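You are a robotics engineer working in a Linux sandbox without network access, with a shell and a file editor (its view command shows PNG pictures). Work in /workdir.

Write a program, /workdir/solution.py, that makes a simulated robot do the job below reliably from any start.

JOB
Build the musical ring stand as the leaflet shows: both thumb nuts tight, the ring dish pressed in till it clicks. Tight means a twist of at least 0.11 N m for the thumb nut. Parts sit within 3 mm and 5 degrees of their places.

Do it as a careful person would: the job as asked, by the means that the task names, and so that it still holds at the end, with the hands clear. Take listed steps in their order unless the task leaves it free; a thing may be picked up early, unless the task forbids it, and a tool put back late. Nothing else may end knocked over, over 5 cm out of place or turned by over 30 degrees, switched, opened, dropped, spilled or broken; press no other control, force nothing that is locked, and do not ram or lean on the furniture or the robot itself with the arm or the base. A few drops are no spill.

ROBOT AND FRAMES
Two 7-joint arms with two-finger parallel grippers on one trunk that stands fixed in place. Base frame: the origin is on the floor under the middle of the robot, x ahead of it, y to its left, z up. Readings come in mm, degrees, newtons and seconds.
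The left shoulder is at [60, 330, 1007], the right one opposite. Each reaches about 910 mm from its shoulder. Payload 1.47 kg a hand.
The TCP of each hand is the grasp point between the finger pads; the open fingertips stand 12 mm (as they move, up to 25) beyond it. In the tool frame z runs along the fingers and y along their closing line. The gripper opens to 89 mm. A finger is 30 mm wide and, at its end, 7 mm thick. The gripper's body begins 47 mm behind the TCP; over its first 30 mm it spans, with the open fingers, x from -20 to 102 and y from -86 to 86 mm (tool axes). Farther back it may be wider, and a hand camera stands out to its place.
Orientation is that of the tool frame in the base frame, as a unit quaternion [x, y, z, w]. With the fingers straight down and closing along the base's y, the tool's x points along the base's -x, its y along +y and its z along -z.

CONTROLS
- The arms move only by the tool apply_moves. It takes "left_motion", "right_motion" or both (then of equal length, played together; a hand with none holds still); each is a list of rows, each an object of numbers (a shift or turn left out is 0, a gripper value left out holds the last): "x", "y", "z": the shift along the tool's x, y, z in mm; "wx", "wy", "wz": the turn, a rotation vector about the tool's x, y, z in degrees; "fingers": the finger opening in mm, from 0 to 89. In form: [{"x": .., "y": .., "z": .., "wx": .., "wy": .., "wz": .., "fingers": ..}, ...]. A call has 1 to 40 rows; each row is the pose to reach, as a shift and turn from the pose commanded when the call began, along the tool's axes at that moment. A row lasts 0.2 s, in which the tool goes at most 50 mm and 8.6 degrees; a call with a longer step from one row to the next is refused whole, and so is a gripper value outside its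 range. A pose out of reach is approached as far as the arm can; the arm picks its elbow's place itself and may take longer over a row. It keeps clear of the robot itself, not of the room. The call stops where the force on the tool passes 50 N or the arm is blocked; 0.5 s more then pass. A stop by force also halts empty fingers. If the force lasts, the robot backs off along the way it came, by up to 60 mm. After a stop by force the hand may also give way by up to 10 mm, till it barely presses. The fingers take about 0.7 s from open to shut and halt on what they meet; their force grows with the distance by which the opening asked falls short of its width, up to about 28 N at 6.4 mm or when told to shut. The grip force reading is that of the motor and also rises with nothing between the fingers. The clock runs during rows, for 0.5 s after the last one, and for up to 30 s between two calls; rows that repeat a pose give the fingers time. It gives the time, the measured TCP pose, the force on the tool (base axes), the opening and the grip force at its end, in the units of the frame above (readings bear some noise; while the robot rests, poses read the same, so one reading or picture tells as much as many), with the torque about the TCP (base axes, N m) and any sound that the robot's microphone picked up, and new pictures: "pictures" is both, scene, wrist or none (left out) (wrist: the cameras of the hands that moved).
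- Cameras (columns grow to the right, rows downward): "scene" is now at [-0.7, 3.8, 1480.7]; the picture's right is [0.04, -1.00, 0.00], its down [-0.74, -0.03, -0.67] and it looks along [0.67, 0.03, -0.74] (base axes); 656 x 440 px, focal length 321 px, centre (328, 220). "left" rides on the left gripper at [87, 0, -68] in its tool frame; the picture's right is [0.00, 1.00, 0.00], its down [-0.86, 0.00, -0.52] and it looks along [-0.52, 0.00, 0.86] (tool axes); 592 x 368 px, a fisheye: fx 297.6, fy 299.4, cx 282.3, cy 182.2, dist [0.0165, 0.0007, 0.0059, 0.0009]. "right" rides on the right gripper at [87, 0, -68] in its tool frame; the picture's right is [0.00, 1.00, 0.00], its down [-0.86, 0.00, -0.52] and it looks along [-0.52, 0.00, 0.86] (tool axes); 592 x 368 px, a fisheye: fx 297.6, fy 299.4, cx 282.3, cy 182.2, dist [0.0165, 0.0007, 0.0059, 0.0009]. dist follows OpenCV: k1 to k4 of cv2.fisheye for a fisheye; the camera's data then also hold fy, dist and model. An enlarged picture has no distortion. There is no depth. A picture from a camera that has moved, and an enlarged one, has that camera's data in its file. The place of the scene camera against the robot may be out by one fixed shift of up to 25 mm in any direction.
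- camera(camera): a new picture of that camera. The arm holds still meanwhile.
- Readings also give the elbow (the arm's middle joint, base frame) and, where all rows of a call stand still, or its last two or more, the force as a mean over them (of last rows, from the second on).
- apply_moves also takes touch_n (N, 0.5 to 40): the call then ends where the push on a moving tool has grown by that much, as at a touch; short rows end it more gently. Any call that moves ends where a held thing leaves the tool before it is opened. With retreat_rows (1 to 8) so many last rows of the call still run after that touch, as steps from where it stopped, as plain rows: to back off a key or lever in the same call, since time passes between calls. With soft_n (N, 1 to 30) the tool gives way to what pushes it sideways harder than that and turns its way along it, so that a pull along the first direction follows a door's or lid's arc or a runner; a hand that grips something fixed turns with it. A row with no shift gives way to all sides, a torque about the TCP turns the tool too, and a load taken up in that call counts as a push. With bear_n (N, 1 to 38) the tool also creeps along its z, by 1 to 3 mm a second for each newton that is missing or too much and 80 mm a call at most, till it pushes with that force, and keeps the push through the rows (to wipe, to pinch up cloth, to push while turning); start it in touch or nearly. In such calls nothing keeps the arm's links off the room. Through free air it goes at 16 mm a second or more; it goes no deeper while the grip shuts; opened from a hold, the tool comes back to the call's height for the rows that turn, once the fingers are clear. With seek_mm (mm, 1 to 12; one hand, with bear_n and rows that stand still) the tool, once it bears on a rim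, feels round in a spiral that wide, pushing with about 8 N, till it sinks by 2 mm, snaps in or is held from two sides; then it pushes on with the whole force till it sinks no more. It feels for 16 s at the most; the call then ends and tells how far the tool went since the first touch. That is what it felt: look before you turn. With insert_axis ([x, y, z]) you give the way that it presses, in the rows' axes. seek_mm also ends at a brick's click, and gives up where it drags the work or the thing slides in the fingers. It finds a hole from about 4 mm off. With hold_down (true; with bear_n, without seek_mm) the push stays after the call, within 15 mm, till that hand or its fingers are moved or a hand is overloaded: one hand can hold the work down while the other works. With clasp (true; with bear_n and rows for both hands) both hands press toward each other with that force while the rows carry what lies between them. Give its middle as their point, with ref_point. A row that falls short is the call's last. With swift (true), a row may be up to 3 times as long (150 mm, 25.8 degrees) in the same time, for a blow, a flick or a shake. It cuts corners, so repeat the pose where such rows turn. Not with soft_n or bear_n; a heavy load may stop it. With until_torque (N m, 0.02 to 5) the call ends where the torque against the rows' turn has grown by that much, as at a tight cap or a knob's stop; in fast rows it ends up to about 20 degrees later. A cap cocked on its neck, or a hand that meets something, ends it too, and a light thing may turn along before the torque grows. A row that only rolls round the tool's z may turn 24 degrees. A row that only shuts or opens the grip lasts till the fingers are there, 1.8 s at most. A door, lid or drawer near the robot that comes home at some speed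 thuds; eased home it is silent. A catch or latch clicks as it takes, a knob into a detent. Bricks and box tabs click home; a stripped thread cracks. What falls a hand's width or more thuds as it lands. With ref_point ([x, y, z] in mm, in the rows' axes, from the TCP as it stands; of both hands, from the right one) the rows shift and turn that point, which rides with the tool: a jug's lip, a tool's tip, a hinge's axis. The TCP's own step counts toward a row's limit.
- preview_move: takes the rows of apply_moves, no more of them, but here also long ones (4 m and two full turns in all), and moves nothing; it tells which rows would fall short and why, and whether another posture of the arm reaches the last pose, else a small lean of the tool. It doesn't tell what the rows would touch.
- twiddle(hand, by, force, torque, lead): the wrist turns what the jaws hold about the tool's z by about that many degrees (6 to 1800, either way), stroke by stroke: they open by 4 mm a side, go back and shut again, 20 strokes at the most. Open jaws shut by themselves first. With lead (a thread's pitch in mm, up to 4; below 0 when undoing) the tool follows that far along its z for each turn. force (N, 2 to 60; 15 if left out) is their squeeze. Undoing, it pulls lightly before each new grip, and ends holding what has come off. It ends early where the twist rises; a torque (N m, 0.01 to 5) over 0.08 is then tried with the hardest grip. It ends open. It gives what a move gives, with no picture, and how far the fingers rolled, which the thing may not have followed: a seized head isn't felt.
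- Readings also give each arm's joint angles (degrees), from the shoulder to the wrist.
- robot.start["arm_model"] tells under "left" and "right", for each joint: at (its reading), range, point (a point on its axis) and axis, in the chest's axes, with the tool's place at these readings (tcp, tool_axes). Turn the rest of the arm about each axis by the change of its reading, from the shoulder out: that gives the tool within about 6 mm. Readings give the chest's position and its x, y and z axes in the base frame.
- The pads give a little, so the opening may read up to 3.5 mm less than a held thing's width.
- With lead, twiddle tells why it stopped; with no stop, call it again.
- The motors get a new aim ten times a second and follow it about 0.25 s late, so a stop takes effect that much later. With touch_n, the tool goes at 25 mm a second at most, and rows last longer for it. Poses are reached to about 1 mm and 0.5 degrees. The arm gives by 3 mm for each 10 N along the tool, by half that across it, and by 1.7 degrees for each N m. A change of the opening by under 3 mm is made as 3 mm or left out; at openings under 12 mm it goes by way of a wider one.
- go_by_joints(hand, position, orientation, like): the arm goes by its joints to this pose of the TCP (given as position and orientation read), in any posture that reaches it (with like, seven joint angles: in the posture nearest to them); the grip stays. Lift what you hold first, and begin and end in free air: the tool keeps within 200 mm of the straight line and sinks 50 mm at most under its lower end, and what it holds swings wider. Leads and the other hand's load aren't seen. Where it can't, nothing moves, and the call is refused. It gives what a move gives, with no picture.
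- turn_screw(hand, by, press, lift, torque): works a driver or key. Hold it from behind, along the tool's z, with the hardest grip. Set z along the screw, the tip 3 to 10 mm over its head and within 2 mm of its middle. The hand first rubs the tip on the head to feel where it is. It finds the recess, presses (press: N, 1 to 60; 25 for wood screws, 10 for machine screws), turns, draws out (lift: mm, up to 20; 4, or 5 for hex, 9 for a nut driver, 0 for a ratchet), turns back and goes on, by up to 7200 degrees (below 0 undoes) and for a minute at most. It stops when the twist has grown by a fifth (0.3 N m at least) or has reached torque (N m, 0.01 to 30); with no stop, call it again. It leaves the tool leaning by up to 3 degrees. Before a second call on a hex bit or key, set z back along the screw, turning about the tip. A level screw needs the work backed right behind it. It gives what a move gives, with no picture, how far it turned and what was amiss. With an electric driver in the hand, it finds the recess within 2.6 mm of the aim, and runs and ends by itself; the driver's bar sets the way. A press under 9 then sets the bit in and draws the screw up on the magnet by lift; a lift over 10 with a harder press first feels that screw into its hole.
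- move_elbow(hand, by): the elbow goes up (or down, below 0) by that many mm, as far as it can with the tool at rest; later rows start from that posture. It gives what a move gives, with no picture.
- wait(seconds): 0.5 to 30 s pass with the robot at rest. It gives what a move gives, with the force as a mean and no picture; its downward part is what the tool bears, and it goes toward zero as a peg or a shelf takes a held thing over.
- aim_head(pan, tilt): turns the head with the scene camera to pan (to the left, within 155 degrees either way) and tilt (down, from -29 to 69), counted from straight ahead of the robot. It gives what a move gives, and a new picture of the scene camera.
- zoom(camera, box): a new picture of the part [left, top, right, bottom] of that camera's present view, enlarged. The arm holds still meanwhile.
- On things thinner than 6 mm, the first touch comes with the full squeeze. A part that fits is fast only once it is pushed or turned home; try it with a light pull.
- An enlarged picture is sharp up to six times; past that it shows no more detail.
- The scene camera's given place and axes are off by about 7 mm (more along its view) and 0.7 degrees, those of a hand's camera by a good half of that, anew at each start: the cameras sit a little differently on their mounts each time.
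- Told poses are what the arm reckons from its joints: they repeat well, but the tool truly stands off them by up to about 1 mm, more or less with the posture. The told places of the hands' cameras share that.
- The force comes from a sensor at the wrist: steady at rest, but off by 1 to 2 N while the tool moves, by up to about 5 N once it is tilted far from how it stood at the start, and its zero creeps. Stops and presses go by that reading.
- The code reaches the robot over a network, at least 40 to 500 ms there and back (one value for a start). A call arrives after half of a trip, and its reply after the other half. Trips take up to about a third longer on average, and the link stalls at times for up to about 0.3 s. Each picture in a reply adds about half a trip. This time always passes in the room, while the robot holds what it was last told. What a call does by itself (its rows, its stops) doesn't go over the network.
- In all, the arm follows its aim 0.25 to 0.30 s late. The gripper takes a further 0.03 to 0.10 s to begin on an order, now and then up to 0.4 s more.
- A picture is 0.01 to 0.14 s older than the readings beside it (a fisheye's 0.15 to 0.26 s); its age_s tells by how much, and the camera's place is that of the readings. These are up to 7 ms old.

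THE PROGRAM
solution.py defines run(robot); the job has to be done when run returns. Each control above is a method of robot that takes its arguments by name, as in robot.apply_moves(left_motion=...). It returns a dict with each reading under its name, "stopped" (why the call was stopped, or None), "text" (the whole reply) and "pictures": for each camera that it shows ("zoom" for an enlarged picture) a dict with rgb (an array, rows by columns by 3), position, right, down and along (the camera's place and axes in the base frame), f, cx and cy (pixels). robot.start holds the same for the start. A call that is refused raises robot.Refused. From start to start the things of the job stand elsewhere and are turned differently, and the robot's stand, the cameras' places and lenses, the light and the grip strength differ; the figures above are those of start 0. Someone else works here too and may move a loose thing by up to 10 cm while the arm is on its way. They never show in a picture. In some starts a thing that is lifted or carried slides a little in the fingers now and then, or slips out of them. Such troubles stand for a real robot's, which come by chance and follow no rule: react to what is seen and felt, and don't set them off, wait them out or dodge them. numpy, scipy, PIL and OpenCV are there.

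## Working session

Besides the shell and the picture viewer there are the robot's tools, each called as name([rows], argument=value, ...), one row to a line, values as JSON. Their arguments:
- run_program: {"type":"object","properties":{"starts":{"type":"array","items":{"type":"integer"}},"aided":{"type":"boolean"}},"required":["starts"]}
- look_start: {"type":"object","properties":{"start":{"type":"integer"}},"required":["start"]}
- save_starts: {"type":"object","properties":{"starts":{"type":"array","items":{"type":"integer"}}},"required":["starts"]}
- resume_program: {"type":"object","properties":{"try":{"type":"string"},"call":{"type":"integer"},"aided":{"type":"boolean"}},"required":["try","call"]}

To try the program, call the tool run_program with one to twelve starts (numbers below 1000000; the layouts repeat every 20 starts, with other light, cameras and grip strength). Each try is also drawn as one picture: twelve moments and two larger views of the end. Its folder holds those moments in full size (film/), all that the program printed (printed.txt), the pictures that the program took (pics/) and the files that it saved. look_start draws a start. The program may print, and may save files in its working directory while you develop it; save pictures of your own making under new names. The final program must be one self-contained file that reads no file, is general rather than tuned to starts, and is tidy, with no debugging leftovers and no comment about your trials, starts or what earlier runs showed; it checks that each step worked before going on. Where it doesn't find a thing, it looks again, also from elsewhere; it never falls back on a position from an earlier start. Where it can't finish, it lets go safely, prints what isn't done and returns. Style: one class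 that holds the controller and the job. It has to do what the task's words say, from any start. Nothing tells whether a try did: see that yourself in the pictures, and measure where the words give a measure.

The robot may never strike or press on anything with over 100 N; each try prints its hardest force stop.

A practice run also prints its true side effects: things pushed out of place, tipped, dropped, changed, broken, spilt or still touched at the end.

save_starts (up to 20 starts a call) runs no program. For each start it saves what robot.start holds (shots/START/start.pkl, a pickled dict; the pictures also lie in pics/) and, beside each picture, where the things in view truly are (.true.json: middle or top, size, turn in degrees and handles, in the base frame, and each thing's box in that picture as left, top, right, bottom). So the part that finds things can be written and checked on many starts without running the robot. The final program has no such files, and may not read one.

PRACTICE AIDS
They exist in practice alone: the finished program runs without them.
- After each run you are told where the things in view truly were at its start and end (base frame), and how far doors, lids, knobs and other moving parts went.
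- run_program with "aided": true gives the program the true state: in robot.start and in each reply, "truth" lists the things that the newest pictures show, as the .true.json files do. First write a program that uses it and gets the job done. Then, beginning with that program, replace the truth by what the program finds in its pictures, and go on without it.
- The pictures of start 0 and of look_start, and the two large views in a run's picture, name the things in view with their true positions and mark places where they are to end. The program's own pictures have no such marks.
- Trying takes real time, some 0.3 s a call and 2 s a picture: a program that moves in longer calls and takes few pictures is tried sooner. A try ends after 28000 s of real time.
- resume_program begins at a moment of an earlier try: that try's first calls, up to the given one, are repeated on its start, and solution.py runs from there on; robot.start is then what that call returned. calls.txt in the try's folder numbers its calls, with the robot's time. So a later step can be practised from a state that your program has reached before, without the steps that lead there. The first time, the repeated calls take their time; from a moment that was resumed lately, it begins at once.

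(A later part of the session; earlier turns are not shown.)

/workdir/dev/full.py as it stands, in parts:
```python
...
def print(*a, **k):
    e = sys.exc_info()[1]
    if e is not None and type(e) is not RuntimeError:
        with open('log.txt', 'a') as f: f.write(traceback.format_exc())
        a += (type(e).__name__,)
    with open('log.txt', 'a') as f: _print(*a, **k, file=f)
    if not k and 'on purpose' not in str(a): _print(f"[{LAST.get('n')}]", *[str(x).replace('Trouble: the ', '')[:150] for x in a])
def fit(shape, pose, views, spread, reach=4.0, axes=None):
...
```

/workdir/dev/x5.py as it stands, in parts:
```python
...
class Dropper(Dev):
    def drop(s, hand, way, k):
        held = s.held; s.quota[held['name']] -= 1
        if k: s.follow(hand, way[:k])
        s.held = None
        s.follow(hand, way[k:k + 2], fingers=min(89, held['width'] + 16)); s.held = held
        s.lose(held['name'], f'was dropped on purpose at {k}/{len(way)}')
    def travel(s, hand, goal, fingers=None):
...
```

run_program(starts=[21,27,29,35], aided=true)

```text
start 21: the program ran to its end; ended at 1505 s after 653 calls; force stops 0; side effects: none; picture: runs/033_start21/film.png
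truly, at the start (base frame, mm): wooden plinth middle [524.0, 102.0, 757.0], turned 166.0 degrees; music movement middle [488.0, -180.0, 749.0], turned -155.0 degrees; pillar middle [645.0, -36.0, 803.0], turned -93.0 degrees; pillar middle [643.0, -82.0, 803.0], turned -93.0 degrees; pillar middle [640.0, -128.0, 803.0], turned -93.0 degrees; pillar middle [638.0, -174.0, 803.0], turned -93.0 degrees; long pane middle [454.0, 373.0, 774.0], turned -87.0 degrees; long pane middle [498.0, 375.0, 774.0], turned -87.0 degrees; short pane middle [480.0, 287.0, 774.0], turned 3.0 degrees; short pane middle [482.0, 247.0, 774.0], turned 3.0 degrees; wooden cover middle [704.0, 373.0, 751.0], turned -21.0 degrees; thumb nut middle [493.0, -12.0, 750.0], turned 32.0 degrees; thumb nut middle [538.0, -99.0, 750.0], turned -77.0 degrees; ring dish middle [717.0, 58.0, 773.0], turned -74.0 degrees; pane holder middle [478.0, 329.0, 749.0], turned -87.0 degrees; pillar holder middle [639.0, -146.0, 757.0], turned -93.0 degrees
truly, at the end (base frame, mm): wooden plinth middle [496.0, 54.0, 757.0], turned 91.0 degrees; music movement middle [496.0, 54.0, 770.0], turned 91.0 degrees; pillar middle [540.0, -3.0, 789.0], turned -179.0 degrees; pillar middle [454.0, -5.0, 789.0], turned -179.0 degrees; pillar middle [451.0, 111.0, 789.0], turned 1.0 degrees; pillar middle [537.0, 113.0, 789.0], turned -178.0 degrees; long pane middle [453.0, 53.0, 788.0], turned -88.0 degrees; long pane middle [539.0, 55.0, 788.0], turned -89.0 degrees; short pane middle [494.0, 112.0, 788.0], turned 2.0 degrees; short pane middle [498.0, -4.0, 788.0], turned 2.0 degrees; wooden cover middle [496.0, 54.0, 827.0], turned -88.0 degrees; thumb nut middle [760.0, 203.0, 749.0], turned 22.0 degrees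; thumb nut middle [538.0, -99.0, 750.0], turned -77.0 degrees; ring dish middle [496.0, 54.0, 829.0], turned -75.0 degrees; pane holder middle [477.0, 256.0, 749.0], turned -87.0 degrees; pillar holder middle [639.0, -146.0, 757.0], turned -93.0 degrees
[38] nut 2 slipped out of the fingers.
[288] long pane 2 slipped out of the fingers.
[333] short pane 1 is not where it was.
[653] END

start 27: the program ran to its end; ended at 1624 s after 720 calls; force stops 0; side effects: none; picture: runs/033_start27/film.png
truly, at the start (base frame, mm): wooden plinth middle [591.0, -170.0, 757.0], turned -29.0 degrees; music movement middle [837.0, -183.0, 749.0], turned -75.0 degrees; pillar middle [744.0, -129.0, 803.0], turned -86.0 degrees; pillar middle [747.0, -175.0, 803.0], turned -86.0 degrees; pillar middle [749.0, -221.0, 803.0], turned -86.0 degrees; pillar middle [752.0, -267.0, 803.0], turned -86.0 degrees; long pane middle [564.0, 208.0, 774.0], turned -93.0 degrees; long pane middle [608.0, 206.0, 774.0], turned -93.0 degrees; short pane middle [582.0, 120.0, 774.0], turned -3.0 degrees; short pane middle [580.0, 80.0, 774.0], turned -3.0 degrees; wooden cover middle [766.0, 77.0, 751.0], turned 32.0 degrees; thumb nut middle [586.0, -19.0, 750.0], turned -34.0 degrees; thumb nut middle [595.0, -361.0, 750.0], turned 180.0 degrees; ring dish middle [749.0, -403.0, 773.0], turned -14.0 degrees; pane holder middle [584.0, 162.0, 749.0], turned -93.0 degrees; pillar holder middle [751.0, -239.0, 757.0], turned -86.0 degrees
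truly, at the end (base frame, mm): wooden plinth middle [557.0, -41.0, 757.0], turned 1.0 degrees; music movement middle [557.0, -41.0, 770.0], turned 1.0 degrees; pillar middle [498.0, 1.0, 789.0], turned -89.0 degrees; pillar middle [616.0, -83.0, 789.0], turned -180.0 degrees; pillar middle [500.0, -85.0, 789.0], turned -89.0 degrees; pillar middle [615.0, 3.0, 789.0], turned 1.0 degrees; long pane middle [557.0, 2.0, 788.0], turned -179.0 degrees; long pane middle [558.0, -84.0, 788.0], turned 1.0 degrees; short pane middle [499.0, -41.0, 788.0], turned -89.0 degrees; short pane middle [616.0, -39.0, 788.0], turned 91.0 degrees; wooden cover middle [557.0, -41.0, 827.0], turned -179.0 degrees; thumb nut middle [700.0, -50.0, 753.0], turned 145.0 degrees; thumb nut middle [595.0, -361.0, 750.0], turned 180.0 degrees; ring dish middle [557.0, -41.0, 829.0], turned -98.0 degrees; pane holder middle [586.0, 159.0, 749.0], turned -94.0 degrees; slotted step middle [530.0, 605.0, 749.0], turned -89.0 degrees
[263] long pane 1 did not come between the fingers.
[720] END

start 29: the program ran to its end; ended at 1222 s after 600 calls; force stops 0; side effects: none; picture: runs/033_start29/film.png
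truly, at the start (base frame, mm): wooden plinth middle [670.0, -3.0, 757.0], turned 27.0 degrees; music movement middle [476.0, -45.0, 749.0], turned 31.0 degrees; pillar middle [665.0, -156.0, 803.0], turned -90.0 degrees; pillar middle [664.0, -202.0, 803.0], turned -90.0 degrees; pillar middle [664.0, -248.0, 803.0], turned -90.0 degrees; pillar middle [664.0, -294.0, 803.0], turned -90.0 degrees; long pane middle [463.0, 289.0, 774.0], turned -111.0 degrees; long pane middle [504.0, 274.0, 774.0], turned -111.0 degrees; short pane middle [453.0, 200.0, 774.0], turned -21.0 degrees; short pane middle [439.0, 163.0, 774.0], turned -21.0 degrees; wooden cover middle [787.0, 203.0, 751.0], turned 15.0 degrees; thumb nut middle [440.0, -185.0, 750.0], turned -139.0 degrees; thumb nut middle [743.0, -238.0, 750.0], turned -149.0 degrees; ring dish middle [561.0, -270.0, 773.0], turned 14.0 degrees; pillar holder middle [664.0, -266.0, 757.0], turned -90.0 degrees; pane holder middle [468.0, 239.0, 749.0], turned -111.0 degrees
truly, at the end (base frame, mm): wooden plinth middle [544.0, -4.0, 757.0], turned -3.0 degrees; music movement middle [544.0, -4.0, 770.0], turned -3.0 degrees; pillar middle [484.0, -45.0, 790.0], turned 177.0 degrees; pillar middle [600.0, -50.0, 790.0], turned 177.0 degrees; pillar middle [604.0, 36.0, 789.0], turned -5.0 degrees; pillar middle [488.0, 42.0, 790.0], turned -2.0 degrees; long pane middle [542.0, -48.0, 788.0], turned -3.0 degrees; long pane middle [546.0, 39.0, 788.0], turned 177.0 degrees; short pane middle [487.0, -1.0, 788.0], turned -93.0 degrees; short pane middle [602.0, -7.0, 788.0], turned -93.0 degrees; wooden cover middle [545.0, -4.0, 827.0], turned 177.0 degrees; thumb nut middle [440.0, -185.0, 750.0], turned -139.0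 degrees; thumb nut middle [743.0, -238.0, 750.0], turned -149.0 degrees; ring dish middle [544.0, -4.0, 829.0], turned -66.0 degrees; pane holder middle [468.0, 239.0, 749.0], turned -111.0 degrees; pillar holder middle [664.0, -266.0, 757.0], turned -90.0 degrees
[435] cover does not sit in its place.
[492] cover does not sit in its place.
[600] END

start 35: the program ran to its end; ended at 1743 s after 696 calls; force stops 0; side effects: none; picture: runs/033_start35/film.png
truly, at the start (base frame, mm): wooden plinth middle [738.0, 224.0, 757.0], turned 124.0 degrees; music movement middle [496.0, -178.0, 749.0], turned -132.0 degrees; pillar middle [703.0, -3.0, 803.0], turned -88.0 degrees; pillar middle [705.0, -49.0, 803.0], turned -88.0 degrees; pillar middle [707.0, -95.0, 803.0], turned -88.0 degrees; pillar middle [708.0, -141.0, 803.0], turned -88.0 degrees; long pane middle [516.0, 428.0, 774.0], turned -90.0 degrees; long pane middle [560.0, 428.0, 774.0], turned -90.0 degrees; short pane middle [539.0, 341.0, 774.0], turned 0.0 degrees; short pane middle [539.0, 301.0, 774.0], turned 0.0 degrees; wooden cover middle [698.0, 434.0, 751.0], turned -159.0 degrees; thumb nut middle [514.0, -73.0, 750.0], turned 76.0 degrees; thumb nut middle [488.0, 192.0, 750.0], turned -135.0 degrees; ring dish middle [769.0, -10.0, 773.0], turned -51.0 degrees; pane holder middle [539.0, 383.0, 749.0], turned -90.0 degrees
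truly, at the end (base frame, mm): wooden plinth middle [545.0, 6.0, 757.0], turned 94.0 degrees; music movement middle [544.0, 6.0, 770.0], turned 94.0 degrees; pillar middle [584.0, 67.0, 789.0], turned -176.0 degrees; pillar middle [592.0, -49.0, 789.0], turned -176.0 degrees; pillar middle [506.0, -55.0, 789.0], turned -86.0 degrees; pillar middle [498.0, 61.0, 789.0], turned -176.0 degrees; long pane middle [502.0, 2.0, 788.0], turned -86.0 degrees; long pane middle [588.0, 8.0, 788.0], turned 94.0 degrees; short pane middle [550.0, -52.0, 788.0], turned -176.0 degrees; short pane middle [542.0, 64.0, 788.0], turned 4.0 degrees; wooden cover middle [545.0, 5.0, 827.0], turned -86.0 degrees; thumb nut middle [603.0, -164.0, 753.0], turned 123.0 degrees; thumb nut middle [488.0, 192.0, 750.0], turned -135.0 degrees; ring dish middle [544.0, 6.0, 829.0], turned -170.0 degrees; pane holder middle [537.0, 382.0, 749.0], turned -87.0 degrees; pillar holder middle [707.0, -113.0, 757.0], turned -88.0 degrees
[202] long pane 1 slipped out of the fingers.
[679] dish does not sit in its place.
[696] END
```

```bash
cd /workdir; for s in 21 27 29 35; do echo == $s; grep -E "purpose|hunt|drag|Trouble|route|detect|short (left|right)|swing" runs/033_start$s/log.txt | sed -n '/long pane 1/,$p' | grep -v "None 0\.[0-9]s$" | sed 's/Trouble: the //; s/ was dropped on purpose//; s/  */ /g; s/ [0-9]*s\]/]/' | cut -c1-150 ; done
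```

```text
== 21
long pane 1 at 1/12.
[229] hunt long pane 1 [488. 348.] True 1.14 [499. 374. 773.] [-0.01 -0.01 -1. ] 8s
long pane 2 at 1/23.
[281] hunt long pane 2 [439. 369.] True 1.10 [457. 373. 772.] [-0. -0.12 -0.99] 7s
long pane 2 slipped out of the fingers.
[309] hunt long pane 2 [460. 353.] True 0.80 [452. 367. 771.] [-0. -0.3 -0.96] 8s
short pane 1 is not where it was.
[345] detect pane holder True 1.11 [478.66 253.92 739.87]
[354] hunt short pane 1 [469. 260.] True 1.04 [480. 173. 770.] [ 0. -0.1 -0.99] 12s
short pane 1 at 3/7.
[383] hunt short pane 1 [498. 94.] True 1.03 [479. 220. 769.] [ 0.01 -0.07 1. ] 12s
[391] hunt short pane 2 [484. 192.] True 0.99 [484. 184. 757.] [0. 1. 0.02] 9s
[414] route short pane 2 None
[414] drag short pane 2 [484. 184. 757.] ('left', array([484., 183., 783.]), array([ 0., 0., -1.]), array([155., 41.])) 6s
[432] hunt short pane 2 [638. 227.] True 1.01 [616. 220. 739.] [0. 1. 0.02] 12s
[432] route short pane 2 left pick [616. 220. 759. -88. 0.] place [725. -68. 835. 81. -23.] w 75 hand_over [ 725. -106. 833. 180. -20.] 2.0s
short pane 2 at 15/19.
[464] hunt short pane 2 [715. -62.] True 1.03 [720. -45. 740.] [-0. -1. 0.01] 11s
[464] route short pane 2 None
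[464] route short pane 2 None
[464] drag short pane 2 [720. -45. 742.] ('right', array([724., -46., 771.]), array([ 0.34, 0. , -0.94]), array([ 15., -26.])) 6s
[482] hunt short pane 2 [736. -71.] True 1.03 [736. -71. 741.] [-0.01 -1. -0.02] 9s
[482] route short pane 2 None
[482] route short pane 2 None
[482] drag short pane 2 [736. -71. 742.] ('right', array([740., -72., 771.]), array([ 0.34, 0. , -0.94]), array([ -0., -30.])) 6s
[500] hunt short pane 2 [ 736. -102.] True 1.03 [ 739. -103. 741.] [-0.02 1. 0.03] 10s
[500] route short pane 2 right pick [746. -88. 762. 62. 15.] place [652. 160. 842. 102. 30.] w 75 hand_over [ 657. 182. 830. -180. -20.] 1.5s
cover at 10/14.
[570] hunt cover [482. 67.] True 1.26 [538. 113. 822.] [-0. -0. 1.] 15s
[591] route dish left pick [710. 65. 797. -39. 9.] place [696. 107. 767. -90. 58.] w 5 set_down 2.2s
== 27
long pane 1 at 3/10.
[233] hunt long pane 1 [567. 117.] True 1.08 [660. 143. 751.] [-0.22 0.97 -0.01] 13s
[233] route long pane 1 None
[233] route long pane 1 None
[233] drag long pane 1 [660. 143. 753.] ('left', array([660., 142., 781.]), array([ 0., 0., -1.]), array([ 60., 104.])) 3s
[253] hunt long pane 1 [718. 245.] True 1.03 [713. 230. 740.] [-0. 1. -0.04] 11s
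[253] route long pane 1 left pick [678. 234. 764. -5. 0.] place [ 551. -141. 827. -0. 20.] w 54 hand_over [ 610. -181. 842. 180. -20.] 1.3s
long pane 1 did not come between the fingers.
[285] hunt long pane 1 [717. 211.] True 1.07 [786. 236. 739.] [-0.02 1. 0.02] 12s
[285] route long pane 1 left pick [752. 239. 764. -5. 0.] place [ 687. -134. 846. 180. -20.] w 54 hand_over [ 627. -174. 833. 180. -20.] 1.2s
long pane 2 at 3/14.
[355] hunt long pane 2 [546. 157.] True 1.13 [511. 172. 749.] [-0. 0.93 0.36] 13s
[355] route long pane 2 None
[355] drag long pane 2 [511. 172. 751.] ('right', array([511., 172., 781.]), array([ 0., 0., -1.]), array([ 0., 30.])) 4s
[377] hunt long pane 2 [511. 203.] True 1.13 [507. 188. 741.] [ 0. 1. -0.02] 14s
[377] route long pane 2 None
[377] drag long pane 2 [507. 188. 742.] ('right', array([507., 188., 768.]), array([ 0., 0., -1.]), array([ 0., 30.])) 6s
[400] hunt long pane 2 [507. 220.] True 1.04 [507. 218. 740.] [ 0.03 -1. 0.01] 12s
[400] route long pane 2 None
[400] drag long pane 2 [507. 218. 742.] ('left', array([507., 218., 768.]), array([ 0., 0., -1.]), array([ 0., 30.])) 6s
[415] hunt long pane 2 [508. 247.] True 1.02 [509. 248. 740.] [0.01 1. 0.04] 15s
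[415] route long pane 2 None
[415] drag long pane 2 [509. 248. 742.] ('left', array([510., 248., 768.]), array([ 0., 0., -1.]), array([ 0., 30.])) 7s
[430] hunt long pane 2 [510. 277.] True 0.95 [512. 277. 739.] [ 0.01 -1. -0.02] 15s
[430] route long pane 2 left pick [514. 312. 764. 87. 0.] place [ 552. -134. 873. 180. -20.] w 54 hand_over [ 607. -174. 901. 180. -20.] 1.3s
short pane 1 at 1/12.
[500] hunt short pane 1 [570. 78.] True 1.10 [585. 78. 778.] [-0.16 0.05 -0.99] 11s
short pane 2 at 9/12.
[553] hunt short pane 2 [484. -28.] True 1.05 [532. -52. 778.] [-0.25 0.96 0.11] 11s
[553] route short pane 2 left pick [528. -42. 795. -93. -6.] place [ 653. -154. 839. 81. -23.] w 75 hand_over [ 655. -181. 833. 180. -20.] 1.3s
cover at 8/11.
[632] hunt cover [542. -29.] True 1.28 [581. -24. 831.] [0.12 0. 0.99] 14s
[634] swing right [74.9, -29.3, -73.3, 112.9, -13.5, 75.6, 97.1] [ 500. -370. 1030.] None
[658] route dish right pick [ 743. -400. 796. -24. -1.] place [ 624. -221. 770. 90. 48.] w 5 set_down 8.5s
== 29
long pane 1 at 6/10.
[211] hunt long pane 1 [532. 51.] True 1.13 [533. 115. 764.] [0. 0. 1.] 13s
short pane 1 at 9/14.
[284] hunt short pane 1 [573. 23.] True 1.12 [671. 121. 738.] [-0.01 1. -0.02] 11s
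[284] route short pane 1 left pick [671. 121. 759. 17. 0.] place [725. 7. 835. -99. 23.] w 75 hand_over [725. -31. 833. -0. 20.] 1.3s
short pane 2 at 13/15.
[359] hunt short pane 2 [471. 11.] True 1.08 [487. -7. 785.] [ 0. -0.01 -1. ] 13s
cover at 7/12.
[414] hunt cover [560. 35.] True 1.34 [641. 98. 757.] [ 0. -0.2 0.98] 14s
cover does not sit in its place.
[456] hunt cover [548. -27.] True 1.31 [545. -7. 831.] [-0.05 0.06 1. ] 16s
[458] swing right [79.9, -38.1, -73.4, 112.3, -22.0, 78.3, 103.7] [ 500. -370. 1030.] None
cover does not sit in its place.
[513] hunt cover [554. 16.] True 1.34 [544. -3. 828.] [0.01 0.11 0.99] 13s
[541] route dish right pick [ 578. -230. 771. -112. 31.] place [ 524. -135. 791. -60. -18.] w 15.8 set_down 3.3s
== 35
long pane 1 slipped out of the fingers.
[224] hunt long pane 1 [544. 442.] True 1.00 [556. 428. 774.] [0.02 0.05 1. ] 14s
long pane 1 at 1/23.
[255] hunt long pane 1 [561. 385.] True 1.11 [555. 428. 773.] [0. 0.14 0.99] 12s
[263] hunt long pane 2 [520. 409.] True 0.99 [512. 427. 779.] [ 0. -0.06 1. ] 10s
long pane 2 at 3/15.
[317] hunt long pane 2 [493. 323.] True 1.03 [447. 368. 740.] [-0. 1. 0.05] 12s
[325] hunt short pane 2 [524. 354.] True 1.10 [538. 337. 773.] [ 0.01 -0.14 0.99] 13s
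[325] route long pane 2 None
[325] drag long pane 2 [447. 368. 742.] ('left', array([447., 367., 768.]), array([ 0., 0., -1.]), array([ 0., 30.])) 6s
[341] hunt long pane 2 [448. 396.] True 1.02 [448. 397. 740.] [-0.01 -1. -0.02] 14s
[341] route long pane 2 None
[341] drag long pane 2 [448. 397. 742.] ('left', array([448., 397., 768.]), array([ 0., 0., -1.]), array([ 0., 30.])) 7s
[358] hunt long pane 2 [448. 426.] True 0.98 [448. 427. 741.] [ 0. -1. -0.05] 13s
[358] route long pane 2 None
[358] drag long pane 2 [448. 427. 742.] ('left', array([449., 427., 768.]), array([ 0., 0., -1.]), array([ 0., 30.])) 7s
[374] hunt long pane 2 [449. 456.] True 0.90 [449. 456. 739.] [ 0.01 -1. -0.04] 12s
[374] route long pane 2 None
[374] drag long pane 2 [449. 456. 742.] ('left', array([449., 456., 768.]), array([ 0., 0., -1.]), array([ 0., 30.])) 7s
[389] hunt long pane 2 [450. 486.] True 0.88 [449. 486. 739.] [0.01 1. 0.04] 14s
[389] route long pane 2 left pick [446. 520. 764. -85. 0.] place [626. 159. 840. -0. 0.] w 54 hand_over [686. 119. 834. -0. -0.] 1.2s
short pane 2 at 4/14.
[500] hunt short pane 2 [527. 194.] True 1.03 [541. 245. 740.] [-0. -1. -0.03] 9s
[500] route short pane 2 left pick [541. 245. 759. -88. 0.] place [660. 157. 836. 90. -25.] w 75 hand_over [660. 119. 834. -0. -0.] 1.2s
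[540] swing right [80.6, 25.9, -107.2, 110.5, 37.7, 87.2, 54.8] [ 500. -370. 1030.] None
cover at 11/15.
[573] hunt cover [530. 20.] True 1.30 [583. 151. 757.] [-0.15 -0. 0.99] 13s
[602] route dish left pick [758. 4. 795. -56. 29.] place [718. 397. 795. -90. 29.] w 5 set_down 2.3s
[619] route dish left pick [719. 338. 770. 87. 31.] place [565. 168. 791. -30. -18.] w 15.8 set_down 2.1s
dish does not sit in its place.
```

```bash
cd /workdir && wc dev/p*.py && cat dev/mk.sh
```

```text
   323   2063  15730 dev/p1_geo.py
   115    755   5504 dev/p2_parts.py
   239   1789  14431 dev/p3_find.py
   273   2063  14177 dev/p4_arm.py
  1047   6839  60047 dev/p5_job.py
  1997  13509 109889 total
#!/bin/sh
cd /workdir/dev
cat p1_geo.py p2_parts.py p3_find.py p4_arm.py > geo.py
cat p1_geo.py p2_parts.py p3_find.py p4_arm.py p5_job.py tail.py > full.py
cat full.py $1 > ../solution.py
python3 -c "import ast;ast.parse(open('../solution.py').read())"
```

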